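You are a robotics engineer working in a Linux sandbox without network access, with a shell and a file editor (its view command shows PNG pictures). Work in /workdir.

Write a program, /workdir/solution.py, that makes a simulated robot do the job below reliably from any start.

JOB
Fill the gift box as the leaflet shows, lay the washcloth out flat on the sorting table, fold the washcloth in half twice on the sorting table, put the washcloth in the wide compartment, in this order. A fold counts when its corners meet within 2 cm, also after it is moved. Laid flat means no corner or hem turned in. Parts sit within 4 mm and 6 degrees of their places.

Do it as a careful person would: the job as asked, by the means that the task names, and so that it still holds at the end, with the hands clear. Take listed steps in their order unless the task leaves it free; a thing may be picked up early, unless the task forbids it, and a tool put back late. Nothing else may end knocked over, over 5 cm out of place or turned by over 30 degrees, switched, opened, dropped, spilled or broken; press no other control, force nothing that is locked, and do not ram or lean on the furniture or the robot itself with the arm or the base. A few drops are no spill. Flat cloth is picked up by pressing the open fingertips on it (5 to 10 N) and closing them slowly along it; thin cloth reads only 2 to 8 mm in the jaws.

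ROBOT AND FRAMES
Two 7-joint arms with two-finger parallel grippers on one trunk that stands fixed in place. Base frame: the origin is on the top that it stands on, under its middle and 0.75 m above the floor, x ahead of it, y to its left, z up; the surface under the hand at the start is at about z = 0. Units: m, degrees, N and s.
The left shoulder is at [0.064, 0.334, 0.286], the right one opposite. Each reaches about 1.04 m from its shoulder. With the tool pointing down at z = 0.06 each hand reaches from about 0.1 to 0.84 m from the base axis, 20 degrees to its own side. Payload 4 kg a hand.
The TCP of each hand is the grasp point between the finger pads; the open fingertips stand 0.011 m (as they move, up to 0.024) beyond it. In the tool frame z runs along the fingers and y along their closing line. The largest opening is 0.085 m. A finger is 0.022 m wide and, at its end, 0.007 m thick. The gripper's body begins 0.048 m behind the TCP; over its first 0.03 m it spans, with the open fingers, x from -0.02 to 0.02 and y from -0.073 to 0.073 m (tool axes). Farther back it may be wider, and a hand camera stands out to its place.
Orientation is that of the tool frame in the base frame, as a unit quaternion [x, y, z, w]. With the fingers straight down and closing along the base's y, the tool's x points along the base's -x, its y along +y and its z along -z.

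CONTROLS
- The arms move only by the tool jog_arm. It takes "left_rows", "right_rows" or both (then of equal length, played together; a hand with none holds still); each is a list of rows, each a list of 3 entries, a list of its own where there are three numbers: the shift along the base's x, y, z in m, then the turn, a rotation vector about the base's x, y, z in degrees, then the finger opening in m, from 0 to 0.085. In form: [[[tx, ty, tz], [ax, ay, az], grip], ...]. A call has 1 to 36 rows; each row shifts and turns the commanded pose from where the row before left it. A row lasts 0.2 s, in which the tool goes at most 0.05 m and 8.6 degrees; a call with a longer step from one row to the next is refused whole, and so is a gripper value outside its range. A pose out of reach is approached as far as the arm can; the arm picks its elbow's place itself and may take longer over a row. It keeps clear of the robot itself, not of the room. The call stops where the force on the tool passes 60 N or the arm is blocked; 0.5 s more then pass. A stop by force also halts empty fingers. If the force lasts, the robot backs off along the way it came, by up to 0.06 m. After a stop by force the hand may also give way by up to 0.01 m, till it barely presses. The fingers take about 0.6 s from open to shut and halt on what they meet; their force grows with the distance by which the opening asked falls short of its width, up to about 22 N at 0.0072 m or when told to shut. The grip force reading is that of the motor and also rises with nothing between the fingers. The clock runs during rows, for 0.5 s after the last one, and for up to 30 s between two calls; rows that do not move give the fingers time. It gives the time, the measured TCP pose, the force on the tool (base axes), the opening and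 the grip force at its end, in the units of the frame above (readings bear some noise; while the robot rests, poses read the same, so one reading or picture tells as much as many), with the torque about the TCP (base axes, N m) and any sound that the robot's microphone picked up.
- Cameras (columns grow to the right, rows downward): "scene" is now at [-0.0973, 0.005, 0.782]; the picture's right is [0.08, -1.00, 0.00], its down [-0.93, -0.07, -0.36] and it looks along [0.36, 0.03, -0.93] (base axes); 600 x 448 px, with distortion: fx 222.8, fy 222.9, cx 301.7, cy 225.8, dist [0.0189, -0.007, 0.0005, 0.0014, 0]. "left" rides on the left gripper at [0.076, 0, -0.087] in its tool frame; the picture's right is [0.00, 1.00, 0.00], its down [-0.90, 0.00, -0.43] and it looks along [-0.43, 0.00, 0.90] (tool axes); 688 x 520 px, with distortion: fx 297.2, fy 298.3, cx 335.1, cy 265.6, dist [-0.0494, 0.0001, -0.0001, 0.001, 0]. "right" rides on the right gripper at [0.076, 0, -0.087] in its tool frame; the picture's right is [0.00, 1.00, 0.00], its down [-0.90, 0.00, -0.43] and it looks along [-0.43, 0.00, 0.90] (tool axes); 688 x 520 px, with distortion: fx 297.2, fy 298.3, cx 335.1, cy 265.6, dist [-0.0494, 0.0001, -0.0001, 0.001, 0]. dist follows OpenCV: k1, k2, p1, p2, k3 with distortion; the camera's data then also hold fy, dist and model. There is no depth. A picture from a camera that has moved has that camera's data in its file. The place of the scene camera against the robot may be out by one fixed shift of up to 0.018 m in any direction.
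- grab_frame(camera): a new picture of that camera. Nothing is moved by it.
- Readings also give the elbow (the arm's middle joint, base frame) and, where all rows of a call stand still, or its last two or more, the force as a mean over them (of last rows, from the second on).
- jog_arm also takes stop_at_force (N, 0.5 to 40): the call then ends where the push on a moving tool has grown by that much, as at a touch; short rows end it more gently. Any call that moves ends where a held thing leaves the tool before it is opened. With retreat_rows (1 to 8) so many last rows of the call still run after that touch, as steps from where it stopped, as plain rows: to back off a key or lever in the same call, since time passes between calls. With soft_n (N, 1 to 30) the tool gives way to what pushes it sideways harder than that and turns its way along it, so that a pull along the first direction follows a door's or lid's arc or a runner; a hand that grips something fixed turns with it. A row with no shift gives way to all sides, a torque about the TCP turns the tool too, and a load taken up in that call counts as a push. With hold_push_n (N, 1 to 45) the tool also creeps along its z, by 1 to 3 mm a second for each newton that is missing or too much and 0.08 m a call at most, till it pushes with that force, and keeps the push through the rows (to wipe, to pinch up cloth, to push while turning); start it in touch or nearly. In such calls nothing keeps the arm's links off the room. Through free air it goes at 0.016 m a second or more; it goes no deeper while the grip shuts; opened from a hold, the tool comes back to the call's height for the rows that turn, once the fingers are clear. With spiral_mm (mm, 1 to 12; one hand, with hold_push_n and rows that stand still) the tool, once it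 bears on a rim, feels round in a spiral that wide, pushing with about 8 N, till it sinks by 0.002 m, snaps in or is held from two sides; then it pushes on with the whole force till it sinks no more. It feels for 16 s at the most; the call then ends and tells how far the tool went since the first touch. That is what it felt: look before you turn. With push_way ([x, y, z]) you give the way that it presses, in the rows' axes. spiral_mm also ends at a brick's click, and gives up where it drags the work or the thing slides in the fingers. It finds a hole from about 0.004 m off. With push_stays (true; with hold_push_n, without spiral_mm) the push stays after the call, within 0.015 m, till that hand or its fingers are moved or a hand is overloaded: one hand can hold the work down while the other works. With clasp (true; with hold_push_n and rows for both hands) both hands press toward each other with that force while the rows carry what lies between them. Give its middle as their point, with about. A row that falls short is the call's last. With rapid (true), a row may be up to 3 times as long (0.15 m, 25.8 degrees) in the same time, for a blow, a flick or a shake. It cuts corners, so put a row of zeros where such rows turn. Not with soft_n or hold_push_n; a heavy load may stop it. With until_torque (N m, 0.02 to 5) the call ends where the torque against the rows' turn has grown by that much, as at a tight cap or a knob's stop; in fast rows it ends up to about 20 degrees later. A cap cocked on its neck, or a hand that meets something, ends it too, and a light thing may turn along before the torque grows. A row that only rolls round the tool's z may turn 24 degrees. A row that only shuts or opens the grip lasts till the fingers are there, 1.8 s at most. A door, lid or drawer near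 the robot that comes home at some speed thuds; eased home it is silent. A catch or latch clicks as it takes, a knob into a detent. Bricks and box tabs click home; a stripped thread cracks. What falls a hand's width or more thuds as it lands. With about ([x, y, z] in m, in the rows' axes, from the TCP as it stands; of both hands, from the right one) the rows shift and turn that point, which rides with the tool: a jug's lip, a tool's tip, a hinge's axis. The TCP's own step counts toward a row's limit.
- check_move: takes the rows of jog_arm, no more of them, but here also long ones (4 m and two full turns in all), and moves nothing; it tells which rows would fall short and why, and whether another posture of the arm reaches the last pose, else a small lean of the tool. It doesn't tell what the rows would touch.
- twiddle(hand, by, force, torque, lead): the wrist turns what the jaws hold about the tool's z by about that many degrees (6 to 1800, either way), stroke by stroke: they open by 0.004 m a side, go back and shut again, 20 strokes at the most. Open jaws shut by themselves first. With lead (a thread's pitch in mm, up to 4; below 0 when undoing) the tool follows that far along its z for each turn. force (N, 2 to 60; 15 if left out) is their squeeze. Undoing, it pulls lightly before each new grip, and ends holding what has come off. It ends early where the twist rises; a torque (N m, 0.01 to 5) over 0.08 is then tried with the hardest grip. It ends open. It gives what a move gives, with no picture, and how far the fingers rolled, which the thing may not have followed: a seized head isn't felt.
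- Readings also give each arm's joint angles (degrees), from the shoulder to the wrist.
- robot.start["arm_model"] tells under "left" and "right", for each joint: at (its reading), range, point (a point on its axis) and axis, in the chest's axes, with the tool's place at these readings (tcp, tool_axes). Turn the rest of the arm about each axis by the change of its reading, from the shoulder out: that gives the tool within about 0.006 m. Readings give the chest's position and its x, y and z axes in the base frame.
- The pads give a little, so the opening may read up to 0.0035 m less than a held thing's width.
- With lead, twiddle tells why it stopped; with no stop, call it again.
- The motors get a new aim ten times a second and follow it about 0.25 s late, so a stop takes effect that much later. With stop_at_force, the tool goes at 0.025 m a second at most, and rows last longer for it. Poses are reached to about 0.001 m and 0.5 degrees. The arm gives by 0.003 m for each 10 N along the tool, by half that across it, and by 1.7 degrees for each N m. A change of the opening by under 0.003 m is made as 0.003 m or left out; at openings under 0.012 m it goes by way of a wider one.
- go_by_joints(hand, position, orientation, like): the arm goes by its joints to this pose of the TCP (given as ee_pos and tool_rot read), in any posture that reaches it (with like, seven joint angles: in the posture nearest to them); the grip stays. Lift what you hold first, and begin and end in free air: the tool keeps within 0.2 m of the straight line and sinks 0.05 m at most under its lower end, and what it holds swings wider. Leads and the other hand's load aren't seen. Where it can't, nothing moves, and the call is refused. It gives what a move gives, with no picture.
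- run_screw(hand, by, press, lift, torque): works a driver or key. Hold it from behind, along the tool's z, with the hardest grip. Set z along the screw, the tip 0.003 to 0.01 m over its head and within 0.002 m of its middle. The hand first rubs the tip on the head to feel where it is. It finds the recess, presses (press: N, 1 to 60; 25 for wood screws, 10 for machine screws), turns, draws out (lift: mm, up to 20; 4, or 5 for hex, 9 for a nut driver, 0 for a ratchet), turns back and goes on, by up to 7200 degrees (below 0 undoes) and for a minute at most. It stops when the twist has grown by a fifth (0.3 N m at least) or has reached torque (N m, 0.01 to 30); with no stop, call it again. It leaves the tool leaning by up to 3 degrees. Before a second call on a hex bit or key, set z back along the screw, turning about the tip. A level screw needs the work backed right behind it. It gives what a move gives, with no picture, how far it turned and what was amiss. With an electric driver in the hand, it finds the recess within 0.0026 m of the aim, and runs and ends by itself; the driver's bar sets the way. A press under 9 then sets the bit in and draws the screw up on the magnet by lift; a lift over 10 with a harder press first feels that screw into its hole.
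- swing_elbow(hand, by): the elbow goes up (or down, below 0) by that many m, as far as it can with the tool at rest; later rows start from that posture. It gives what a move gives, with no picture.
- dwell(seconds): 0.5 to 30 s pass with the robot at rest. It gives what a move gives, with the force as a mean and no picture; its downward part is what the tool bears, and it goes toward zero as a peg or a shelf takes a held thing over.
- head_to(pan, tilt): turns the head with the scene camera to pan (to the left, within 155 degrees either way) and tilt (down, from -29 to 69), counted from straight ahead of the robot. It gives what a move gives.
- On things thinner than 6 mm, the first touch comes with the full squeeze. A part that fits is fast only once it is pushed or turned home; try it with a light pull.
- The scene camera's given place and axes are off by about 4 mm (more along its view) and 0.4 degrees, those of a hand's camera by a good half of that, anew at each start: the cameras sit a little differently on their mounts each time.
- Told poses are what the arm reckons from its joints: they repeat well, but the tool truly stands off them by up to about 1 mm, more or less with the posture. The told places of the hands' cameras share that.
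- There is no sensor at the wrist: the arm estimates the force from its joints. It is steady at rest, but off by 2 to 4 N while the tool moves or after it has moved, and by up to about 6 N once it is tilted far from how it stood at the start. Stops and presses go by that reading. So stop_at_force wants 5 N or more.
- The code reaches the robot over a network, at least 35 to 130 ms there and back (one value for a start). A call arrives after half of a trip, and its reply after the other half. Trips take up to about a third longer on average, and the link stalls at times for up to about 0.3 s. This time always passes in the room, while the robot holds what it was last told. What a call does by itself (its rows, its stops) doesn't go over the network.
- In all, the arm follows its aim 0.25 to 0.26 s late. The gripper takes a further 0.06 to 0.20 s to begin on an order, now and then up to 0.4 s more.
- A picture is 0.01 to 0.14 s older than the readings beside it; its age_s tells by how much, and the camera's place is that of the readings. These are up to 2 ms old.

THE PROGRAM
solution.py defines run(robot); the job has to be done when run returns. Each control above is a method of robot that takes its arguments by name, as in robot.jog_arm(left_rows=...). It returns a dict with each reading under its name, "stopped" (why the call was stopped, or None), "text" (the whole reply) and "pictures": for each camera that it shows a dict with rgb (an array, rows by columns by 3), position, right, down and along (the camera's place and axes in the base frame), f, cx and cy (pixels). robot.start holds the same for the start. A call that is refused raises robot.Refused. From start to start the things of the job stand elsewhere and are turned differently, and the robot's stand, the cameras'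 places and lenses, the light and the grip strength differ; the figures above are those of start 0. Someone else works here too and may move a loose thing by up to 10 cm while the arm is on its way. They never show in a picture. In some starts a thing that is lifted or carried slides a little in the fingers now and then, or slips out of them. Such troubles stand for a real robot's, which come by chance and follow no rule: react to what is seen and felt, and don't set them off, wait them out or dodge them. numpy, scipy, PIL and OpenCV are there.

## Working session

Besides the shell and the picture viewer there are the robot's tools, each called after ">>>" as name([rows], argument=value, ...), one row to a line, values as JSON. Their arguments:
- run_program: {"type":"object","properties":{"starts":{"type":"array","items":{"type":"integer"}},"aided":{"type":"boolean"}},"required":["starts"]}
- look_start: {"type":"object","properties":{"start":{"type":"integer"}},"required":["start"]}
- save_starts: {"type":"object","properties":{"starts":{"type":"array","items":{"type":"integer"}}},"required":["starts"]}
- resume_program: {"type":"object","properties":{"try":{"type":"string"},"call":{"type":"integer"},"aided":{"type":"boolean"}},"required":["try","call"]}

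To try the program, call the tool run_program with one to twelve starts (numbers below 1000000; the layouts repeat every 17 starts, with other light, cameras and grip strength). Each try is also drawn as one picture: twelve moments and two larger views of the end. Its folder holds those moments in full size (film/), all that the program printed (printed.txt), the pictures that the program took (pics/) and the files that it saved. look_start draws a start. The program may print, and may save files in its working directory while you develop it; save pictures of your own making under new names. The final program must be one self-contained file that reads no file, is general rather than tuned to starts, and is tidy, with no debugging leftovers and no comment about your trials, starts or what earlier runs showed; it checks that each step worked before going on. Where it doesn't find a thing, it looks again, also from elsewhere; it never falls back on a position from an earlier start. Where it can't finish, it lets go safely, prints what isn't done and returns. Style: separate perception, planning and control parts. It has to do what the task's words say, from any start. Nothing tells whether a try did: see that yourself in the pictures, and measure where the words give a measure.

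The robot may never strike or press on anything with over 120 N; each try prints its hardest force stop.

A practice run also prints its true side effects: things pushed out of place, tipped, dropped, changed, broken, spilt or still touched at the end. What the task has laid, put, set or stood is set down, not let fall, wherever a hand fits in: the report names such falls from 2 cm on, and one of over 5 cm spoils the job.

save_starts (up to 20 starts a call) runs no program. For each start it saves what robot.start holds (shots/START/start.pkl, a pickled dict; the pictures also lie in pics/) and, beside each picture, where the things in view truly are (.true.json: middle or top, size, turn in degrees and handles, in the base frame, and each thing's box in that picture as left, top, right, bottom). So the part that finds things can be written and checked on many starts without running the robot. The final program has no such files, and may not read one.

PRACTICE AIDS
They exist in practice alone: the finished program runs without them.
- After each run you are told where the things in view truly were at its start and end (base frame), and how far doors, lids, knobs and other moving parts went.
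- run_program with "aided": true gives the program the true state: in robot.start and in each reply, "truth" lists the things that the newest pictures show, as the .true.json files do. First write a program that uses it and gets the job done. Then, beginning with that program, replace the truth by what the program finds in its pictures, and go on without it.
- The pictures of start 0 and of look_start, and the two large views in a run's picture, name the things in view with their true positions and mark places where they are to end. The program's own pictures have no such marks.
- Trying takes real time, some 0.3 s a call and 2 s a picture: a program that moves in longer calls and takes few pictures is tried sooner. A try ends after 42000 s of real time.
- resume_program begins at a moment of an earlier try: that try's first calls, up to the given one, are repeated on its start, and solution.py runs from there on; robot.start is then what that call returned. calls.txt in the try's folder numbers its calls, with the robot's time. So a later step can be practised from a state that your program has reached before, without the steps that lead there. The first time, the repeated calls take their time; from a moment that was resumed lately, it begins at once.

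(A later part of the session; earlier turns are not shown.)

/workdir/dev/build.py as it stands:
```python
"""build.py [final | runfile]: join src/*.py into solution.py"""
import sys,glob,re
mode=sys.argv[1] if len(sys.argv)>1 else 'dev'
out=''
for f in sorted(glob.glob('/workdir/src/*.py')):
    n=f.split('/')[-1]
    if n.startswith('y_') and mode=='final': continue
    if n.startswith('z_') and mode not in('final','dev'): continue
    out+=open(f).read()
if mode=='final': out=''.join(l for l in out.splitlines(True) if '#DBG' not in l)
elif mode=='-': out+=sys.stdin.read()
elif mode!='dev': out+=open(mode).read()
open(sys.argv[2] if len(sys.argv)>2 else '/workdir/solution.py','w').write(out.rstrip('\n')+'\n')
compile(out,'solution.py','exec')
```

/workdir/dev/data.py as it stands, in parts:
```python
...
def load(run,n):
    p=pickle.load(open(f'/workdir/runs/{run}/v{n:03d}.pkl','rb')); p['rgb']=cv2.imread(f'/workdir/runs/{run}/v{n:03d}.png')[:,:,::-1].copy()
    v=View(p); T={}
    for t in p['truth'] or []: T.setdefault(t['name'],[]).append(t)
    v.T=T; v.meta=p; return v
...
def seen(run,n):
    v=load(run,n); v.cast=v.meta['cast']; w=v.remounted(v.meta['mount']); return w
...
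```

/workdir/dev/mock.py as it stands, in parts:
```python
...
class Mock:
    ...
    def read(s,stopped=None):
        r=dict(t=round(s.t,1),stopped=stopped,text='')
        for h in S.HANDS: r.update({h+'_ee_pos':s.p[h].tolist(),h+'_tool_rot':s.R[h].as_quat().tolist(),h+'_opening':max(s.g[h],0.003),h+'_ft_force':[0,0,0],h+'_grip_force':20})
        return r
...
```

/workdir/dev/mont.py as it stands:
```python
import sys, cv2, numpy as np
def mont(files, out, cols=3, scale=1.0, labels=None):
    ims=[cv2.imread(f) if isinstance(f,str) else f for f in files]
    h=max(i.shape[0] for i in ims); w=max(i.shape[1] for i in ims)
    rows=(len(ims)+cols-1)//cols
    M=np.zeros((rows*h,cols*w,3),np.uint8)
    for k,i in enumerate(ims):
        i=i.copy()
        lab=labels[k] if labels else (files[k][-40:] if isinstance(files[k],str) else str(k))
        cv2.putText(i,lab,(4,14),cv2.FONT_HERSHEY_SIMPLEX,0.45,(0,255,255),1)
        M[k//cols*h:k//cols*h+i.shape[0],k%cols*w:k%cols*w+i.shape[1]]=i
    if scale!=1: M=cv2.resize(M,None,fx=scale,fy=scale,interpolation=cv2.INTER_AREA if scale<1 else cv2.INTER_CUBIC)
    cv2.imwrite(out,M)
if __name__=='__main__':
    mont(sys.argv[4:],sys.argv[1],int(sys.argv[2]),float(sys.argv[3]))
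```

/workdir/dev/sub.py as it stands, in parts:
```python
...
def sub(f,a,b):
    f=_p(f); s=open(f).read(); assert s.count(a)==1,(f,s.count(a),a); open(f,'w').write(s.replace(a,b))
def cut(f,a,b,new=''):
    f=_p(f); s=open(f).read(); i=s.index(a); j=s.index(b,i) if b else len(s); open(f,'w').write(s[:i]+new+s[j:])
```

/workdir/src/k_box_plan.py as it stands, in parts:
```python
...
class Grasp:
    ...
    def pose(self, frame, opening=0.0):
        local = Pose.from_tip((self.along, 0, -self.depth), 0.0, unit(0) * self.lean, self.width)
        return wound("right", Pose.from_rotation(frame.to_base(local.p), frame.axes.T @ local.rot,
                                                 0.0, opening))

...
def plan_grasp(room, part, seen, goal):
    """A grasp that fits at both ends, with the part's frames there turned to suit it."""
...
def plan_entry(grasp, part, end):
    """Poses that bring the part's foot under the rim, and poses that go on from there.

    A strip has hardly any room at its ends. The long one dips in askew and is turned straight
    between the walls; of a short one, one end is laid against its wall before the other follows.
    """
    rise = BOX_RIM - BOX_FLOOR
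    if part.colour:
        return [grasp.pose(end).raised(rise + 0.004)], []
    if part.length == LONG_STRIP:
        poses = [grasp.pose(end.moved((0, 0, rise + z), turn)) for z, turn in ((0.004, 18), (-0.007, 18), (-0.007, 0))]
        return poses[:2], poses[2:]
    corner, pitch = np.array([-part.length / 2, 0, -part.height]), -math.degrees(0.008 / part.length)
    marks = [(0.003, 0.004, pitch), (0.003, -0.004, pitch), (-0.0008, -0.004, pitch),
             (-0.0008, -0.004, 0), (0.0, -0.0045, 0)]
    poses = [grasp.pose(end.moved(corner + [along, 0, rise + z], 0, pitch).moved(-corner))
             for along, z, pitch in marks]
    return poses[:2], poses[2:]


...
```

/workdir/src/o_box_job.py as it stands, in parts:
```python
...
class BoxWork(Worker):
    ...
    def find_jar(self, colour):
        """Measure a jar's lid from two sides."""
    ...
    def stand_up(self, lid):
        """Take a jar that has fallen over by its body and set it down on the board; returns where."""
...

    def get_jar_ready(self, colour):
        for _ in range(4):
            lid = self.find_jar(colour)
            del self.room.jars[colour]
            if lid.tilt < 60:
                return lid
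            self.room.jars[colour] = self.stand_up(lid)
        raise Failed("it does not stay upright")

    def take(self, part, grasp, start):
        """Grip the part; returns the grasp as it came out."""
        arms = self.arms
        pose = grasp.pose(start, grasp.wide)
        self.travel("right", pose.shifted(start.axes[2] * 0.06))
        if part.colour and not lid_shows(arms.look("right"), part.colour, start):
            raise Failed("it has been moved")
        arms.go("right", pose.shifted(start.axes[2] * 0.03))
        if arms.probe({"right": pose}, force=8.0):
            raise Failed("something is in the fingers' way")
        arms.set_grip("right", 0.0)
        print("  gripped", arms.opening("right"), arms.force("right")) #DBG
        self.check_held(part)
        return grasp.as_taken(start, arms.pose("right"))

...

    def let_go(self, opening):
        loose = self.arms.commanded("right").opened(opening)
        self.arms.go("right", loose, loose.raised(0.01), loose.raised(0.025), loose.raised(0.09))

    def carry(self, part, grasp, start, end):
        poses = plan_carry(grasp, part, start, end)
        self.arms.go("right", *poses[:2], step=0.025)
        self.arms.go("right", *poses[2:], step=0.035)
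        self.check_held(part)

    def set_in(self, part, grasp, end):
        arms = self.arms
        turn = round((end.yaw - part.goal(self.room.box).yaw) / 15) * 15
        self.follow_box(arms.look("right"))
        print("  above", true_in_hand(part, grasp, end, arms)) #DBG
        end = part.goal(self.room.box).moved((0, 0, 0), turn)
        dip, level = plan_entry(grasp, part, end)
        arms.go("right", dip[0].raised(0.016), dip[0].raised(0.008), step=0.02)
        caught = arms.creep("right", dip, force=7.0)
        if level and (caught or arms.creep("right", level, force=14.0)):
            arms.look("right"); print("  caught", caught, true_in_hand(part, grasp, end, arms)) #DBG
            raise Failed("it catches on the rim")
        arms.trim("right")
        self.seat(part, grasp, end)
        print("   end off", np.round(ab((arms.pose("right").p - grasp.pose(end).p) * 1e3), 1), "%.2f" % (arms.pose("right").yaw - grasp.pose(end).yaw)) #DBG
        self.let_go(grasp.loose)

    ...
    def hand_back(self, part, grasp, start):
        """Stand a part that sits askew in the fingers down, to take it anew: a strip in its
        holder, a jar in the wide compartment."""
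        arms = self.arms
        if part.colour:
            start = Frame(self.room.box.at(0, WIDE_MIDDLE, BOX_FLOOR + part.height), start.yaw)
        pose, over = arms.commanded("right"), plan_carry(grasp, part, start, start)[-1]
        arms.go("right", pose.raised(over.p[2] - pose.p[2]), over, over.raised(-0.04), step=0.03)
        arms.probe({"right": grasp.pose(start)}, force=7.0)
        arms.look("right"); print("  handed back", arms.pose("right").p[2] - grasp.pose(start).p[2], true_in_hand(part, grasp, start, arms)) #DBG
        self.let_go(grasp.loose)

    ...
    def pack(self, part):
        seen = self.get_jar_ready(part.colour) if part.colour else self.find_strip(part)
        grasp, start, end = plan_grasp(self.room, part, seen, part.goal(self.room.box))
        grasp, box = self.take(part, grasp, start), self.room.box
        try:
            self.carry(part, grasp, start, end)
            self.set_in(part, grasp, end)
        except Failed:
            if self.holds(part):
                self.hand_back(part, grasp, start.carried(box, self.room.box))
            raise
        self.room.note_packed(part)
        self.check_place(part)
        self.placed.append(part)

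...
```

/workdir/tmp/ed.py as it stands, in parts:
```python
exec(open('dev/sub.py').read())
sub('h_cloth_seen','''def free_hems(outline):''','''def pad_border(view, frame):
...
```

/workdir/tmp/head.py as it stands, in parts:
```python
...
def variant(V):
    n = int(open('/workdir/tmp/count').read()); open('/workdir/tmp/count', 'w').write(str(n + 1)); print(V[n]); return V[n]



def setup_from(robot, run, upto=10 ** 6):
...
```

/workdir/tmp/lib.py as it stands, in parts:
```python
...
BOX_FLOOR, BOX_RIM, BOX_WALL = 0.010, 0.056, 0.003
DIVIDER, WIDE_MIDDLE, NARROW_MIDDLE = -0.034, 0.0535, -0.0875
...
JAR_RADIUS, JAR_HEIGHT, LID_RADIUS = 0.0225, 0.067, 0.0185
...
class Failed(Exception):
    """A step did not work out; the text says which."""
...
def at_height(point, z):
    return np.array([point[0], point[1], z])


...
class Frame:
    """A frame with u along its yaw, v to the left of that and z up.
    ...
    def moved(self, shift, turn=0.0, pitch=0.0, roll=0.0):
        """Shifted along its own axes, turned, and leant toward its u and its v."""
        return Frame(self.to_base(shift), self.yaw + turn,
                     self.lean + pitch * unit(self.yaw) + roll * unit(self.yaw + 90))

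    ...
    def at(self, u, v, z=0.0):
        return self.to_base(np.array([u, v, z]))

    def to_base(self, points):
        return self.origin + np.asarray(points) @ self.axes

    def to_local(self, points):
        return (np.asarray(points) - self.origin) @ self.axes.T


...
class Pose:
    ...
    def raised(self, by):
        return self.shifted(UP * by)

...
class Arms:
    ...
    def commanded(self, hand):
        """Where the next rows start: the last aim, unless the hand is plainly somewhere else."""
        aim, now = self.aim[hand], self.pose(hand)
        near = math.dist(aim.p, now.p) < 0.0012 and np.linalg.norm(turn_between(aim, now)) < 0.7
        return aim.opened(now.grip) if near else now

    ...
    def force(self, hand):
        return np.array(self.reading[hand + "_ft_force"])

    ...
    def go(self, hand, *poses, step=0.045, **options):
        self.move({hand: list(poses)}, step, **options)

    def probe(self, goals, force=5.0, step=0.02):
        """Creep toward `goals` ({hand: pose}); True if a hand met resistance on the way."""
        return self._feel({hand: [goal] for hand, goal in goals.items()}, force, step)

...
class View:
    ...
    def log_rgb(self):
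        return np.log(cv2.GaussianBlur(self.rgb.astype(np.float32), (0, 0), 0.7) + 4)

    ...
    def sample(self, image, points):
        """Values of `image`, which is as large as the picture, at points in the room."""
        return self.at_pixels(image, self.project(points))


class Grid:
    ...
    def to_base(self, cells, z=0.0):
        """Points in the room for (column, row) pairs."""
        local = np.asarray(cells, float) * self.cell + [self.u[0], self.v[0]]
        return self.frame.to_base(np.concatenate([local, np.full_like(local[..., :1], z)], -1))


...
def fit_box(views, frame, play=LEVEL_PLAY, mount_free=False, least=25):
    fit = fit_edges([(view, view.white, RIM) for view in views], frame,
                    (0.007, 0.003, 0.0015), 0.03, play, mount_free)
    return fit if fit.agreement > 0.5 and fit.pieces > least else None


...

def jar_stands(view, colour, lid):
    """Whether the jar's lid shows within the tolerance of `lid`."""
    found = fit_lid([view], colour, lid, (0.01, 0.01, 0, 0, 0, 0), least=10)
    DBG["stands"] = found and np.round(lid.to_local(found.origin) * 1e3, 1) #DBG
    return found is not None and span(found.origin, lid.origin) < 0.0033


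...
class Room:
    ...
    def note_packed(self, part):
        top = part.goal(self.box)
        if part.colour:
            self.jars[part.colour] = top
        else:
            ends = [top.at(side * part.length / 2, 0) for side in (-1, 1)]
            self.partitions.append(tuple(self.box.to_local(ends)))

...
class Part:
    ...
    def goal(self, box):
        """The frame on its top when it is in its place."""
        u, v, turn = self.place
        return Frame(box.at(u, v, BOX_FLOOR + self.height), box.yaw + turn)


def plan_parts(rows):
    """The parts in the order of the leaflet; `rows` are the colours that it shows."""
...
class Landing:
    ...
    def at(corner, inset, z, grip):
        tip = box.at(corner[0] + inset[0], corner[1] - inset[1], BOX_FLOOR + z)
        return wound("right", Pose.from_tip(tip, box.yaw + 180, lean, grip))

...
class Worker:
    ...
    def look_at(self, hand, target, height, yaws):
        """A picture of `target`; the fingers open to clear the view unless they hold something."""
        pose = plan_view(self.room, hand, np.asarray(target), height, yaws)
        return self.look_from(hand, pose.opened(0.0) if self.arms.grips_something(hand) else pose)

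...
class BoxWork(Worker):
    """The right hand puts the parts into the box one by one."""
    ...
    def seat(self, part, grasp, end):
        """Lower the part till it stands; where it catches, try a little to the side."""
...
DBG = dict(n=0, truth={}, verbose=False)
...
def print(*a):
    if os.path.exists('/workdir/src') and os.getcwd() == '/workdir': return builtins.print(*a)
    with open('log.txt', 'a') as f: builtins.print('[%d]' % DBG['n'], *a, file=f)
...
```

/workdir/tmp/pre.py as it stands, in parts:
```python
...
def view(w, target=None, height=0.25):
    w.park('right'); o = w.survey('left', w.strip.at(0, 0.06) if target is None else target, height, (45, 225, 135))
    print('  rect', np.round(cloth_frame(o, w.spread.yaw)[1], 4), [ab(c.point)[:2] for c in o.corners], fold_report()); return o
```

```bash
cd /workdir; cat src/d_view.py; sed -n 1,158p src/b_geometry.py; dev/callof.sh 125_start170 52; grep -n "BOX DONE" runs/125_start187/log.txt runs/125_start182/log.txt
```

```text
# ======================================================================================
# Perception: cameras and colours
# ======================================================================================

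class View:
    """A picture with its camera and, for a hand's camera, the opening of the fingers before it."""

    def __init__(self, picture, cast=np.ones(3), opening=WIDE_OPEN):
        self.rgb, self.cast, self.opening = np.asarray(picture["rgb"]), cast, opening
        self.position = np.array(picture["position"], float)
        axes = np.array([picture[key] for key in ("right", "down", "along")], float)
        self.axes = Rotation.from_matrix(axes).as_matrix()
        self.matrix = np.array([[picture["f"], 0, picture["cx"]],
                                [0, picture.get("fy", picture["f"]), picture["cy"]], [0, 0, 1]])
        self.dist = np.array(picture.get("dist", np.zeros(5)), float)

    def remounted(self, error):
        """This view with its camera shifted (m) and turned (rad) in its own axes."""
        view = copy.copy(self)
        view.position = self.position + error[:3] @ self.axes
        view.axes = Rotation.from_rotvec(error[3:]).as_matrix().T @ self.axes
        return view

    def project(self, points):
        local = (np.asarray(points) - self.position) @ self.axes.T
        depth = np.maximum(local[..., 2], 1e-4)
        x, y = local[..., 0] / depth, local[..., 1] / depth
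        k1, k2, p1, p2 = self.dist[:4]
        r2 = np.minimum(x * x + y * y, 4.0)
        k = 1 + k1 * r2 + k2 * r2 * r2
        x, y = (x * k + 2 * p1 * x * y + p2 * (r2 + 2 * x * x),
                y * k + p1 * (r2 + 2 * y * y) + 2 * p2 * x * y)
        pixels = np.stack([x, y], -1) * np.diag(self.matrix)[:2] + self.matrix[:2, 2]
        return np.clip(pixels, -1e4, 1e4)

    def rays(self, pixels):
        flat = cv2.undistortPoints(np.array(pixels, float).reshape(-1, 1, 2), self.matrix, self.dist)
        return np.column_stack([flat.reshape(-1, 2), np.ones(len(flat))]) @ self.axes

    def on_level(self, pixels, z):
        """Where the pixels' rays meet the level at height z."""
        rays = self.rays(pixels)
        return self.position + rays * (z - self.position[2]) / rays[:, 2:]

    @cached_property
    def log_rgb(self):
        return np.log(cv2.GaussianBlur(self.rgb.astype(np.float32), (0, 0), 0.7) + 4)

    @cached_property
    def magenta(self):
        """Red and blue against green: little changed by shadow or by warm or cold light."""
        return self.log_rgb @ np.float32([1, -2, 1])

    @cached_property
    def past_fingers(self):
        """The part of the picture that the fingers leave free."""
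        rows, columns = np.indices(self.rgb.shape[:2])
        if self.opening is None:
            return rows >= 0
        x = (columns - self.matrix[0, 2]) / self.matrix[0, 0]
        y = (rows - self.matrix[1, 2]) / self.matrix[1, 1]
        if self.opening < 0.014:
            return y < np.maximum(0.11, 0.5 * abs(x))
        return (y < 0.11) | ((abs(x) < 0.3) & (y < 0.58))

    @cached_property
    def white(self):
        """The darkest channel, as a share of what is bright in the picture."""
        darkest = cv2.GaussianBlur(self.rgb.astype(np.float32), (0, 0), 0.6).min(2)
        return darkest / np.percentile(darkest, 95)

    @cached_property
    def hsv(self):
        """Hue (degrees), saturation and value, freed of the camera's colour cast."""
        neutral = cv2.GaussianBlur(self.rgb.astype(np.float32), (0, 0), 0.7) / (255 * self.cast)
        return cv2.cvtColor(neutral.astype(np.float32), cv2.COLOR_RGB2HSV)

    @cached_property
    def brown(self):
        """Red against green, which tells card from wood; dulled where a jar's colour shows."""
        red = cv2.GaussianBlur(self.log_rgb @ np.float32([1, -1, 0]), (0, 0), 0.7)
        red -= math.log(self.cast[0] / self.cast[1])
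        gaudy = (self.hsv[..., 1] > 0.68) | (abs(wrap(self.hsv[..., 0] - 40)) > 35) | (red > 0.45)
        gaudy = cv2.morphologyEx(gaudy.astype(np.uint8), cv2.MORPH_OPEN, np.ones((5, 5)))
        return np.where(cv2.dilate(gaudy, np.ones((5, 5))), 0.12, np.clip(red, 0.08, 0.32))

    @staticmethod
    def at_pixels(image, pixels):
        """Values of `image` at pixels; 0 outside."""
        flat = np.reshape(pixels, (-1, pixels.shape[-2], 2)).astype(np.float32)
        values = cv2.remap(np.asarray(image, np.float32), flat, None, cv2.INTER_LINEAR)
        return values.reshape(pixels.shape[:-1] + image.shape[2:])

    def sample(self, image, points):
        """Values of `image`, which is as large as the picture, at points in the room."""
        return self.at_pixels(image, self.project(points))


class Grid:
    """A raster on a level of the room, for pictures seen from straight above."""

    def __init__(self, frame, u_range, v_range, cell):
        self.frame, self.cell = frame, cell
        self.u, self.v = np.arange(*u_range, cell), np.arange(*v_range, cell)

    def points(self, z):
        u, v = np.meshgrid(self.u, self.v)
        return self.frame.to_base(np.stack([u, v, np.full_like(u, z)], -1))

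    def to_base(self, cells, z=0.0):
        """Points in the room for (column, row) pairs."""
        local = np.asarray(cells, float) * self.cell + [self.u[0], self.v[0]]
        return self.frame.to_base(np.concatenate([local, np.full_like(local[..., :1], z)], -1))


# ======================================================================================
# Geometry
# ======================================================================================

UP = np.array([0.0, 0.0, 1.0])


def unit(angle):
    """Level unit vector at a bearing."""
    return np.array([math.cos(math.radians(angle)), math.sin(math.radians(angle)), 0.0])


def bearing(vector):
    return math.degrees(math.atan2(vector[1], vector[0]))


def wrap(angle, period=360.0):
    return (angle + period / 2) % period - period / 2


def at_height(point, z):
    return np.array([point[0], point[1], z])


def span(a, b):
    """Level distance between two points."""
    return math.hypot(a[0] - b[0], a[1] - b[1])


def crossing(a, along_a, b, along_b):
    """Where two level lines meet."""
    return a + along_a * np.cross(b - a, along_b)[2] / (np.cross(along_a, along_b)[2] or 1e-9)


@dataclass
class Frame:
    """A frame with u along its yaw, v to the left of that and z up.

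    `lean` is a level vector: the way its z leans, as long as the angle.
    """
    origin: np.ndarray
    yaw: float
    lean: np.ndarray = (0.0, 0.0, 0.0)

    @property
    def tilt(self):
        return math.hypot(*self.lean)

    @property
    def axes(self):
        level = np.array([unit(self.yaw), unit(self.yaw + 90), UP])
        if not self.tilt:
            return level
        return Rotation.from_rotvec(np.cross(UP, self.lean), degrees=True).apply(level)

    def moved(self, shift, turn=0.0, pitch=0.0, roll=0.0):
        """Shifted along its own axes, turned, and leant toward its u and its v."""
        return Frame(self.to_base(shift), self.yaw + turn,
                     self.lean + pitch * unit(self.yaw) + roll * unit(self.yaw + 90))

    def carried(self, old, new):
        """Where this frame gets to when what it stands on goes from `old` to `new`."""
        return Frame(new.to_base(old.to_local(self.origin)), self.yaw + new.yaw - old.yaw, self.lean)

    def at(self, u, v, z=0.0):
        return self.to_base(np.array([u, v, z]))

    def to_base(self, points):
        return self.origin + np.asarray(points) @ self.axes

    def to_local(self, points):
        return (np.asarray(points) - self.origin) @ self.axes.T


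def finger_length(opening):
    """How far the fingertips stand beyond the TCP."""
    return 0.024 - 0.013 * (opening / WIDE_OPEN) ** 2


@dataclass
class Pose:
    """A hand that points down, turned by `yaw` and then leant, with its opening.

    The camera sits on the side opposite to `yaw` and the fingers close square to it.
    `lean` is a level vector: the way the fingers point, as long as their angle.
    """
    p: np.ndarray
    yaw: float
    lean: np.ndarray = (0.0, 0.0, 0.0)
    grip: float = 0.0

    @property
    def rot(self):
        tilt = Rotation.from_rotvec(np.cross(self.lean, UP), degrees=True)
        turn = Rotation.from_euler("z", self.yaw, degrees=True)
        return (tilt * turn).as_matrix() @ np.diag([-1.0, 1.0, -1.0])

    @property
    def tip(self):
        return self.p + self.rot[:, 2] * finger_length(self.grip)

    @classmethod
    def from_tip(cls, tip, yaw, lean=(0.0, 0.0, 0.0), grip=0.0):
        pose = cls(np.asarray(tip, float), yaw, np.asarray(lean, float), grip)
        return pose.shifted(-pose.rot[:, 2] * finger_length(grip))

    @classmethod
    def from_rotation(cls, p, rot, near_yaw, grip):
        way = rot[:, 2]
        lean = unit(bearing(way)) * math.degrees(math.acos(np.clip(-way[2], -1, 1)))
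        upright = Rotation.from_rotvec(np.cross(UP, lean), degrees=True).apply(rot[:, 0])
        return cls(np.array(p, float), near_yaw + wrap(bearing(-upright) - near_yaw), lean, grip)

    def shifted(self, by):
        return replace(self, p=self.p + by)

    def raised(self, by):
        return self.shifted(UP * by)

    def opened(self, grip):
        return replace(self, grip=grip)

    def blend(self, other, share):
        def mix(a, b):
            return (1 - share) * np.asarray(a) + share * np.asarray(b)
        return Pose(mix(self.p, other.p), float(mix(self.yaw, other.yaw)),
                    mix(self.lean, other.lean), other.grip)


def turn_between(a, b):
    return Rotation.from_matrix(b.rot @ a.rot.T).as_rotvec(degrees=True)


def wrist_of(pose):
    return pose.p - WRIST_TO_TCP * pose.rot[:, 2]


def highest_elbow(hand, pose):
    arm = wrist_of(pose) - SHOULDER[hand]
    length = np.linalg.norm(arm)
    along = arm / length
    across = UP - along * along[2]
    part = min(UPPER_ARM, (length ** 2 + UPPER_ARM ** 2 - FOREARM ** 2) / (2 * length))
    return (SHOULDER[hand] + along * part
            + across / np.linalg.norm(across) * math.sqrt(UPPER_ARM ** 2 - part ** 2))


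def wrist_bearing(hand, pose):
    """Bearing of the wrist from the shoulder; the yaw has one turn of travel from there."""
    return bearing(wrist_of(pose) - SHOULDER[hand])


def wound(hand, pose):
    """The same pose with its yaw counted within the travel of the last joint."""
    start = wrist_bearing(hand, pose)
    return replace(pose, yaw=start + (pose.yaw - start) % 360)


188 307.8 s grab_frame
runs/125_start187/log.txt:143:[68] BOX DONE 377.7
runs/125_start182/log.txt:141:[63] BOX DONE 391.9
```

```bash
cd /workdir; cp -r src tmp/src_ctx16; cat > tmp/e.py <<'E'
exec(open('dev/sub.py').read())
f='src/o_box_job.py'
cut(f,'    def get_jar_ready(self, colour):','    def take(self, part, grasp, start):','''    def level(self, part, lid):
        """A jar that leans sits askew in the fingers: stand it in the wide compartment first."""
        grasp, start, end = plan_grasp(self.room, part, lid, spare_place(self.room.box))
        grasp = self.take(part, grasp, start)
        self.carry(part, grasp, start, end)
        self.hand_back(part, grasp, end)
        return end

    def get_jar_ready(self, part):
        for attempt in range(4):
            lid = self.find_jar(part.colour)
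            del self.room.jars[part.colour]
            if lid.tilt < (60 if attempt > 1 else 7):
                return lid
            self.room.jars[part.colour] = self.stand_up(lid) if lid.tilt >= 60 else self.level(part, lid)
        raise Failed("it does not stay upright")

''')
sub(f,"self.get_jar_ready(part.colour) if","self.get_jar_ready(part) if")
sub(f,"start = Frame(self.room.box.at(0, WIDE_MIDDLE, BOX_FLOOR + part.height), start.yaw)","start = replace(spare_place(self.room.box), yaw=start.yaw)")
sub(f,'''        print("   end off",''','''        if part.colour:
            self.press_down(grasp.pose(end))
        print("   end off",''')
sub(f,'''    def let_go(self, opening):''','''    def press_down(self, pose):
        """A jar that does not bear on the floor would jump aside as the fingers open."""
        self.arms.probe({"right": pose.raised(-0.005)}, force=7.0, step=0.003)
        self.arms.go("right", pose.raised(self.arms.pose("right").p[2] - 0.002 - pose.p[2]))
        print("  pressed %.4f" % (self.arms.pose("right").p[2] - pose.p[2]), self.arms.force("right")) #DBG

    def let_go(self, opening):''')
sub('src/k_box_plan.py','''@dataclass
class Grasp:''','''def spare_place(box):
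    """The frame on the lid of a jar that waits in the wide compartment."""
    return Frame(box.at(0, WIDE_MIDDLE, BOX_FLOOR + JAR_HEIGHT), box.yaw)


@dataclass
class Grasp:''')
E
python3 tmp/e.py; cat dev/sub.py; cat tmp/r31.py; grep -n "jar t" runs/125_start170/log.txt | head -8; dev/callof.sh 125_start187 68
```

```text
def _p(f): return '/workdir/src/'+f+('' if f.endswith('.py') else '.py')
def sub(f,a,b):
    f=_p(f); s=open(f).read(); assert s.count(a)==1,(f,s.count(a),a); open(f,'w').write(s.replace(a,b))
def cut(f,a,b,new=''):
    f=_p(f); s=open(f).read(); i=s.index(a); j=s.index(b,i) if b else len(s); open(f,'w').write(s[:i]+new+s[j:])

def run(robot):
    arms, room, _ = setup_from(robot, '118_start164', 49)
    w = BoxWork(arms, room)
    parts = plan_parts([["pink", "yellow", "green"], ["purple", "orange", "blue"]])
    for p in parts[:-1]: room.note_packed(p); w.placed.append(p)
    memo = []
    orig = plan_rightings
    def spy(room, lid):
        for x in orig(room, lid): memo[:] = x; yield x
    globals()['plan_rightings'] = spy
    def truth():
        t = DBG['truth']['blue jar'][0]; return ab(t['centre']), t['tilt']
    try:
        for case in variant(eval(open('/workdir/tmp/jobs').read())):
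            if case:
              try:
                grasp, poses, end = memo
                w.travel("right", poses[-1].opened(0.06).raised(0.1)); arms.go("right", poses[-1].opened(0.06), step=0.02); arms.set_grip("right", 0.0)
                arms.go("right", *poses[::-1][1:], step=0.025); w.let_go(0.06)
                room.jars.pop("blue", None); lid = w.find_jar("blue"); del room.jars["blue"]
                u, v, z, way = case; g = Grasp(0.007, 0.035, 90, 0.045, 0.06)
                a = g.pose(replace(lid, yaw=bearing(lid.lean))); b = g.pose(Frame(room.box.at(u, v, z), way - 45, 90 * unit(way - 45)).moved((0, 0, 0.0335)))
                if not in_reach("right", a) or not in_reach("right", b): a, b = (wound("right", replace(q, yaw=q.yaw + 180)) for q in (a, b))
                w.travel("right", a.opened(0.06).raised(0.1)); arms.go("right", a.opened(0.06), step=0.02); arms.set_grip("right", 0.0)
                arms.go("right", a.raised(0.12), b.raised(0.12), b.raised(0.01)); arms.probe({"right": b.raised(-0.005)}); w.let_go(0.06)
                print('CASE', case)
              except Failed as e: print('setup', e); w.back_off()
            try:
                lid = w.get_jar_ready("blue"); print('READY', truth(), arms.reading['t'])
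            except Failed as e:
                print('FAILED', e, truth()); w.back_off(); lid = w.get_jar_ready('blue'); print('READY', truth())
        w.fill(parts[-1:])
    except Exception:
        import traceback; print('CRASH', traceback.format_exc()[-600:])
38:[20] pink jar t 134.7
50:[25] yellow jar t 161.0
67:[32] green jar t 194.6
79:[37] purple jar t 221.3
91:[42] orange jar t 253.5
104:[47] blue jar t 281.7
235 377.8 s grab_frameTraceback (most recent call last):
  File "/workdir/tmp/e.py", line 3, in <module>
    cut(f,'    def get_jar_ready(self, colour):','    def take(self, part, grasp, start):','''    def level(self, part, lid):
    ~~~^^^^^^^^^^^^^^^^^^^^^^^^^^^^^^^^^^^^^^^^^^^^^^^^^^^^^^^^^^^^^^^^^^^^^^^^^^^^^^^^^^^^^^^^^^^^^^^^^^^^^^^^^^^^^^^^^^^^^^
            """A jar that leans sits askew in the fingers: stand it in the wide compartment first."""
            ^^^^^^^^^^^^^^^^^^^^^^^^^^^^^^^^^^^^^^^^^^^^^^^^^^^^^^^^^^^^^^^^^^^^^^^^^^^^^^^^^^^^^^^^^
    ...<14 lines>...
    
    
    ''')
    ^^^^
  File "<string>", line 5, in cut
FileNotFoundError: [Errno 2] No such file or directory: '/workdir/src/src/o_box_job.py'
```

```bash
cd /workdir; cat > tmp/e.py <<'E'
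exec(open('dev/sub.py').read())
f='o_box_job'
cut(f,'    def get_jar_ready(self, colour):','    def take(self, part, grasp, start):','''    def level(self, part, lid):
        """A jar that leans sits askew in the fingers: stand it in the wide compartment first."""
        grasp, start, end = plan_grasp(self.room, part, lid, spare_place(self.room.box))
        self.hand_back(part, self.take(part, grasp, start), end)
        return end

    def get_jar_ready(self, part):
        for attempt in range(4):
            lid = self.find_jar(part.colour)
            del self.room.jars[part.colour]
            if lid.tilt < (60 if attempt > 1 else 7):
                return lid
            self.room.jars[part.colour] = self.stand_up(lid) if lid.tilt >= 60 else self.level(part, lid)
        raise Failed("it does not stay upright")

''')
sub(f,"self.get_jar_ready(part.colour) if","self.get_jar_ready(part) if")
sub(f,"start = Frame(self.room.box.at(0, WIDE_MIDDLE, BOX_FLOOR + part.height), start.yaw)","start = replace(spare_place(self.room.box), yaw=start.yaw)")
sub(f,'''        print("   end off",''','''        if part.colour:
            self.press_down(grasp.pose(end))
        print("   end off",''')
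sub(f,'''    def let_go(self, opening):''','''    def press_down(self, seat):
        """A jar that does not bear on the floor would jump aside as the fingers open."""
        arms = self.arms
        arms.probe({"right": arms.commanded("right").raised(-0.005)}, force=7.0, step=0.003)
        arms.go("right", arms.commanded("right").raised(-0.002))
        print("  pressed %.4f" % (arms.pose("right").p[2] - seat.p[2]), arms.force("right")) #DBG

    def let_go(self, opening):''')
sub('k_box_plan','''@dataclass
class Grasp:''','''def spare_place(box):
    """The frame on the lid of a jar that waits in the wide compartment."""
    return Frame(box.at(0, WIDE_MIDDLE, BOX_FLOOR + JAR_HEIGHT), box.yaw)


@dataclass
class Grasp:''')
E
python3 tmp/e.py
cat > tmp/r33.py <<'E'

def run(robot):
    run, upto = variant(eval(open('/workdir/tmp/jobs').read()))
    arms, room, _ = setup_from(robot, run, upto)
    w = BoxWork(arms, room)
    parts = plan_parts([["pink", "yellow", "green"], ["purple", "orange", "blue"]])
    for p in parts: room.note_packed(p); w.placed.append(p)
    try:
        box = room.box
        for u, h, turn in ((0, 0.17, 90), (-0.029, 0.14, 90), (0.029, 0.14, 90), (-0.029, 0.14, 180), (0.029, 0.14, 180), (0, 0.2, 180)):
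            v = w.look_at("right", box.at(u, NARROW_MIDDLE, 0.05), h, [box.yaw + turn]); print(u, h, turn, np.round(box.to_local(v.position), 3), arms.pose("right").lean, [s['yaw'] for s in DBG['truth']['short strip']])
    except Exception:
        import traceback; print('CRASH', traceback.format_exc()[-600:])
E
echo 0 > tmp/count; echo '[("125_start170",52),("125_start187",68)]' > tmp/jobs; cat tmp/head.py tmp/r33.py | python3 dev/build.py -
```

```text
(no output)
```

>>> resume_program(try="125_start170", call=188, aided=true)

```text
start 170: the program ran to its end; ended at 310 s after 2 calls; force stops 0; side effects: none; picture: runs/127_start170/film.png
truly, at the start (base frame, m): long strip middle [0.566, -0.481, 0.028], turned -45.0 degrees; short strip middle [0.495, -0.552, 0.028], turned -45.0 degrees; short strip middle [0.53, -0.516, 0.028], turned -45.0 degrees; pink jar middle [0.453, -0.598, 0.04], turned -7.0 degrees; yellow jar middle [0.417, -0.744, 0.037], turned 25.0 degrees; green jar middle [0.4, -0.544, 0.04], turned -32.0 degrees; purple jar middle [0.346, -0.598, 0.04], turned -107.0 degrees; orange jar middle [0.539, -0.68, 0.037], turned 95.0 degrees; blue jar middle [0.4, -0.651, 0.04], turned -82.0 degrees; washcloth middle [0.089, -0.157, 0.021], its own corners [[0.121, -0.195, 0.003], [0.082, -0.085, 0.005], [0.023, -0.172, 0.03], [0.092, -0.267, 0.003]], 28% lying open; sorting table top [0.362, -0.189, 0.0], turned -45.0 degrees; wide compartment top [0.365, -0.381, 0.01], turned -45.0 degrees; gift leaflet middle [0.389, -0.051, 0.133], turned -35.0 degrees; gift box middle [0.327, -0.419, 0.031], turned -45.0 degrees; gift board middle [0.407, -0.499, 0.01], turned -45.0 degrees
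truly, at the end (base frame, m): long strip middle [0.264, -0.481, 0.03], turned -45.0 degrees; short strip middle [0.244, -0.46, 0.03], turned -127.0 degrees; short strip middle [0.285, -0.502, 0.03], turned -134.0 degrees; pink jar middle [0.243, -0.422, 0.043], turned 22.0 degrees; yellow jar middle [0.281, -0.462, 0.043], turned 28.0 degrees; green jar middle [0.325, -0.504, 0.043], turned -33.0 degrees; purple jar middle [0.205, -0.46, 0.043], turned -108.0 degrees; orange jar middle [0.248, -0.498, 0.043], turned 99.0 degrees; blue jar middle [0.287, -0.544, 0.043], turned -81.0 degrees; washcloth middle [0.089, -0.157, 0.021], its own corners [[0.121, -0.195, 0.003], [0.082, -0.085, 0.005], [0.023, -0.172, 0.03], [0.092, -0.267, 0.003]], 28% lying open; sorting table top [0.362, -0.189, 0.0], turned -45.0 degrees; wide compartment top [0.364, -0.382, 0.01], turned -45.0 degrees; gift box middle [0.327, -0.42, 0.031], turned -45.0 degrees; gift board middle [0.407, -0.499, 0.01], turned -45.0 degrees; gift leaflet middle [0.389, -0.051, 0.133], turned -35.0 degrees
truly, parts that move: right drawer of the table slides from 0 (shut) to 310 (open) mm: 0 at the start, 0 to 0 on the way, 0 at the end
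```

```bash
cd /workdir; cat runs/127_start170/log.txt
```

```text
[0] ('125_start170', 52)
[0]   strip [0.237, -0.053, 0.0] [0.032 0.036 0.032]
[1] 0 0.17 90 [-0.001 -0.111  0.219] [-0.0189071  -0.25553236  0.        ] [-127.0, -134.0]
[1] CRASH Traceback (most recent call last):
  File "solution.py", line 2698, in run
    v = w.look_at("right", box.at(u, NARROW_MIDDLE, 0.05), h, [box.yaw + turn]); print(u, h, turn, np.round(box.to_local(v.position), 3), arms.pose("right").lean, [s['yaw'] for s in DBG['truth']['short strip']])
  File "solution.py", line 1797, in look_at
    pose = plan_view(self.room, hand, np.asarray(target), height, yaws)
  File "solution.py", line 1198, in plan_view
    raise Failed("no place to look from")
<run_path>.Failed: no place to look from
```

```bash
cd /workdir; sed -i 's/for u, h, turn in .*/for u, h, turn in ((0, 0.17, 90), (-0.029, 0.16, 90), (0.029, 0.16, 90), (-0.029, 0.16, 180), (0.029, 0.16, 180), (0, 0.2, 180)):/' tmp/r33.py; echo 0 > tmp/count; cat tmp/head.py tmp/r33.py | python3 dev/build.py -
```

```text
(no output)
```

>>> resume_program(try="125_start170", call=188, aided=true)

```text
start 170: the program ran to its end; ended at 317 s after 12 calls; force stops 0; side effects: none; picture: runs/128_start170/film.png
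truly, at the start (base frame, m): long strip middle [0.566, -0.481, 0.028], turned -45.0 degrees; short strip middle [0.495, -0.552, 0.028], turned -45.0 degrees; short strip middle [0.53, -0.516, 0.028], turned -45.0 degrees; pink jar middle [0.453, -0.598, 0.04], turned -7.0 degrees; yellow jar middle [0.417, -0.744, 0.037], turned 25.0 degrees; green jar middle [0.4, -0.544, 0.04], turned -32.0 degrees; purple jar middle [0.346, -0.598, 0.04], turned -107.0 degrees; orange jar middle [0.539, -0.68, 0.037], turned 95.0 degrees; blue jar middle [0.4, -0.651, 0.04], turned -82.0 degrees; washcloth middle [0.089, -0.157, 0.021], its own corners [[0.121, -0.195, 0.003], [0.082, -0.085, 0.005], [0.023, -0.172, 0.03], [0.092, -0.267, 0.003]], 28% lying open; sorting table top [0.362, -0.189, 0.0], turned -45.0 degrees; wide compartment top [0.365, -0.381, 0.01], turned -45.0 degrees; gift leaflet middle [0.389, -0.051, 0.133], turned -35.0 degrees; gift box middle [0.327, -0.419, 0.031], turned -45.0 degrees; gift board middle [0.407, -0.499, 0.01], turned -45.0 degrees
truly, at the end (base frame, m): long strip middle [0.264, -0.481, 0.03], turned -45.0 degrees; short strip middle [0.244, -0.46, 0.03], turned -127.0 degrees; short strip middle [0.285, -0.502, 0.03], turned -134.0 degrees; pink jar middle [0.243, -0.422, 0.043], turned 22.0 degrees; yellow jar middle [0.281, -0.462, 0.043], turned 28.0 degrees; green jar middle [0.325, -0.504, 0.043], turned -33.0 degrees; purple jar middle [0.205, -0.46, 0.043], turned -108.0 degrees; orange jar middle [0.248, -0.498, 0.043], turned 99.0 degrees; blue jar middle [0.287, -0.544, 0.043], turned -81.0 degrees; washcloth middle [0.089, -0.157, 0.021], its own corners [[0.121, -0.195, 0.003], [0.082, -0.085, 0.005], [0.023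, -0.172, 0.03], [0.092, -0.267, 0.003]], 28% lying open; sorting table top [0.362, -0.189, 0.0], turned -45.0 degrees; wide compartment top [0.364, -0.382, 0.01], turned -45.0 degrees; gift box middle [0.327, -0.42, 0.031], turned -45.0 degrees; gift board middle [0.407, -0.499, 0.01], turned -45.0 degrees; gift leaflet middle [0.389, -0.051, 0.133], turned -35.0 degrees
```

```bash
cd /workdir; cat runs/128_start170/log.txt; python3 - <<'E'
import cv2,numpy as np
ims=[cv2.resize(cv2.convertScaleAbs(cv2.imread('runs/128_start170/v%03d.png'%n)[0:300,150:530],alpha=1.4),None,fx=1.6,fy=1.6,interpolation=cv2.INTER_CUBIC) for n in (1,2,3,4,5,6)]
cv2.imwrite('tmp/m.jpg',np.vstack([np.hstack(ims[:3]),np.hstack(ims[3:])]))
E
```

```text
[0] ('125_start170', 52)
[0]   strip [0.237, -0.053, 0.0] [0.032 0.036 0.032]
[1] 0 0.17 90 [-0.001 -0.111  0.219] [-0.10591434 -0.0437871   0.        ] [-127.0, -134.0]
[2] -0.029 0.16 90 [-0.029 -0.111  0.209] [ 0.04386815 -0.10583335  0.        ] [-127.0, -134.0]
[3] 0.029 0.16 90 [ 0.027 -0.111  0.209] [-0.25561544  0.01834012  0.        ] [-127.0, -134.0]
[4] -0.029 0.16 180 [ 0.007 -0.093  0.207] [-2.56764348  4.28854876  0.        ] [-127.0, -134.0]
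[5] 0.029 0.16 180 [ 0.052 -0.088  0.209] [-0.25553452 -0.01809702  0.        ] [-127.0, -134.0]
[6] 0 0.2 180 [ 0.028 -0.088  0.25 ] [-0.04386815 -0.10583335  0.        ] [-127.0, -134.0]
```

View /workdir/tmp/m.jpg

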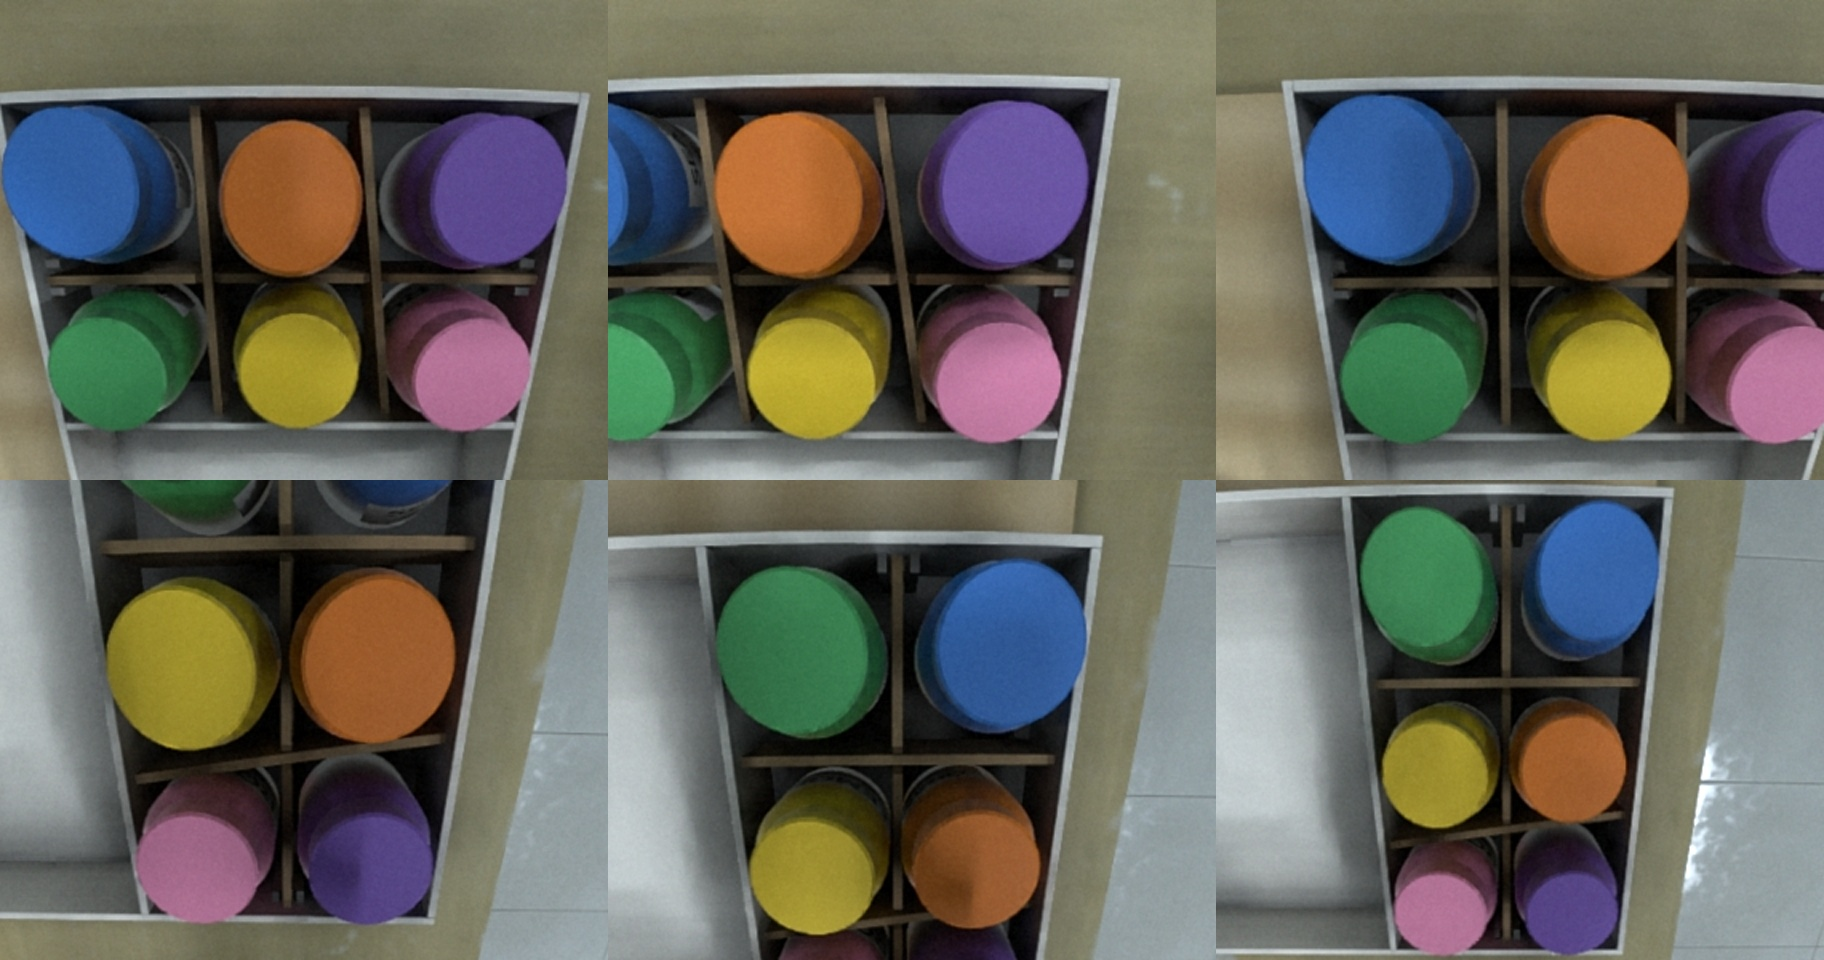

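```bash
cd /workdir; cat > tmp/e.py <<'E'
exec(open('dev/sub.py').read())
sub('f_parts','''def jar_stands(view''','''def strip_swing(view, strip):
    """By how many degrees a short strip has swung in its slot, from the bright line of its top."""
    along = np.r_[-0.048:-0.01:0.002, 0.012:0.05:0.002]

    def ridge(aside, turn):
        frame = strip.moved((0, aside, 0), turn)
        left, top, right = view.sample(view.log_rgb[..., 0], frame.to_base(
            [[(u, v, 0) for u in along] for v in (-0.0027, 0, 0.0027)]))
        return np.clip(top - np.maximum(left, right), 0, 0.5).mean()

    DBG["ridge"] = max((round(float(ridge(*pair)), 2), *pair) for pair in itertools.product(np.arange(-0.003, 0.0031, 0.0005), range(-12, 13))) #DBG
    return max(itertools.product(np.arange(-0.003, 0.0031, 0.0005), range(-12, 13)),
               key=lambda pair: ridge(*pair))[1]


def jar_stands(view''')
E
python3 tmp/e.py; python3 dev/build.py dev; cat dev/data.py; cat > tmp/t.py <<'E'
exec(open('/workdir/dev/data.py').read())
import builtins,sys,time; print=builtins.print
parts=plan_parts([["pink", "yellow", "green"], ["purple", "orange", "blue"]])
for n in range(1,7):
    v=seen(sys.argv[1],n); p=pickle.load(open('runs/%s/v%03d.pkl'%(sys.argv[1],n),'rb'))['truth']
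    B=[t for t in p if t['name']=='gift box'][0]; tb=Frame(at_height(B['centre'],0),B['yaw'])
    fit=fit_box([v],tb,least=18); box=fit.frame; t0=time.time()
    print(n,[(strip_swing(v,q.goal(box)),DBG['ridge']) for q in parts[1:3]],[t['yaw']+135 for t in p if t['name']=='short strip'],time.time()-t0)
    out=[]
    for q in parts[3:]:
        jar_stands(v,q.colour,q.goal(box)); T=[t for t in p if t['name']==q.name]
        out.append((None if DBG['stands'] is None else DBG['stands'][:2].tolist(), T and ((tb.to_local(T[0]['centre'])[:2]-q.place[:2])*1e3).round(1).tolist()))
    print('   ',out)
E
python3 tmp/t.py 128_start170
```

```text
import sys,subprocess,pickle,glob,os
sys.path.insert(0,'/workdir/dev'); os.chdir('/workdir')
subprocess.run('echo "" | python3 dev/build.py - tmp/lib.py',shell=True)
exec(open('/workdir/tmp/lib.py').read())
def load(run,n):
    p=pickle.load(open(f'/workdir/runs/{run}/v{n:03d}.pkl','rb')); p['rgb']=cv2.imread(f'/workdir/runs/{run}/v{n:03d}.png')[:,:,::-1].copy()
    v=View(p); T={}
    for t in p['truth'] or []: T.setdefault(t['name'],[]).append(t)
    v.T=T; v.meta=p; return v
RUNS=['039_start%d'%s for s in (0,3,27,48,67,77)]
def show(v,pts=(),gain=1.6,col=(0,255,0)):
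    im=cv2.convertScaleAbs(v.rgb[:,:,::-1].copy(),alpha=gain)
    for q in v.project(np.reshape(pts,(-1,3))): cv2.circle(im,tuple((q*16).astype(int).tolist()),12,col,-1,cv2.LINE_AA,4)
    return im
from mont import mont
def calibrated(r):
    V={n:load(r,n) for n in range(1,12)}
    g=fit_box([V[n] for n in (1,2,3,4)],spot_box(V[1],(0.38,-0.5)).frame,mount_free=True)
    l=fit_box([V[11]],g.frame,NO_PLAY,True)
    V={n:load(r,n) for n in range(1,12)}
    V={n:v.remounted(g.mount if n<9 else l.mount) for n,v in V.items()}
    cr,cl=white_of(V[2],g.frame),white_of(V[11],g.frame)
    for n,v in V.items(): v.cast=cr if n<9 else cl
    return V,g.frame
np.set_printoptions(precision=1,suppress=True,linewidth=200)
def seen(run,n):
    v=load(run,n); v.cast=v.meta['cast']; w=v.remounted(v.meta['mount']); return w
def gray(a,lo,hi): return cv2.cvtColor((np.clip((a-lo)/(hi-lo),0,1)*255).astype(np.uint8),cv2.COLOR_GRAY2BGR)
1 [(7, (0.39, np.float64(0.0005), 7)), (0, (0.43, np.float64(0.0005), 1))] [8.0, 1.0] 0.2919583320617676
    [([-0.3, -0.5], [-0.5, -0.0]), ([-3.2, -1.3], [-2.8, -1.4]), ([-0.3, -0.5], [0.5, -0.0]), ([-0.0, -0.0], [-0.5, -0.4]), ([-0.8, 1.7], [-0.7, 3.2]), ([1.9, -2.1], [1.9, -1.8])]
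2 [(7, (0.38, np.float64(0.0005), 7)), (0, (0.28, np.float64(0.0005), 0))] [8.0, 1.0] 0.27590250968933105
    [([-0.7, -0.3], [-0.5, -0.0]), ([-2.5, -1.6], [-2.8, -1.4]), ([-0.1, -0.9], [0.5, -0.0]), ([-0.5, 0.4], [-0.5, -0.4]), ([-0.6, 2.7], [-0.7, 3.2]), ([1.5, -1.8], [1.9, -1.8])]
3 [(7, (0.23, np.float64(0.001), 7)), (0, (0.5, np.float64(0.001), 0))] [8.0, 1.0] 0.2922024726867676
    [([-0.2, -0.4], [-0.5, -0.0]), ([-2.8, -1.5], [-2.8, -1.4]), ([-0.1, -0.9], [0.5, -0.0]), ([0.3, -0.0], [-0.5, -0.4]), ([-0.8, 3.3], [-0.7, 3.2]), ([2.0, -0.8], [1.9, -1.8])]
4 [(7, (0.24, np.float64(0.0005), 7)), (1, (0.45, np.float64(0.001), 1))] [8.0, 1.0] 0.2985522747039795
    [([-0.5, -0.2], [-0.5, -0.0]), ([-3.1, -1.0], [-2.8, -1.4]), (None, [0.5, -0.0]), ([0.3, 1.4], [-0.5, -0.4]), ([-0.8, 3.6], [-0.7, 3.2]), (None, [1.9, -1.8])]
5 [(8, (0.07, np.float64(0.0015000000000000005), 7)), (0, (0.45, np.float64(0.001), 1))] [8.0, 1.0] 0.29556798934936523
    [([-0.2, -0.2], [-0.5, -0.0]), ([-3.1, -0.9], [-2.8, -1.4]), ([-0.2, -0.4], [0.5, -0.0]), ([0.4, 0.2], [-0.5, -0.4]), ([-0.9, 2.9], [-0.7, 3.2]), ([1.6, -1.6], [1.9, -1.8])]
6 [(8, (0.2, np.float64(0.001), 8)), (1, (0.5, np.float64(0.001), 1))] [8.0, 1.0] 0.29845333099365234
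    [([-0.5, -0.1], [-0.5, -0.0]), ([-2.9, -1.6], [-2.8, -1.4]), ([0.5, 0.1], [0.5, -0.0]), ([-0.1, 0.4], [-0.5, -0.4]), ([-0.7, 3.1], [-0.7, 3.2]), ([2.2, -1.8], [1.9, -1.8])]
```

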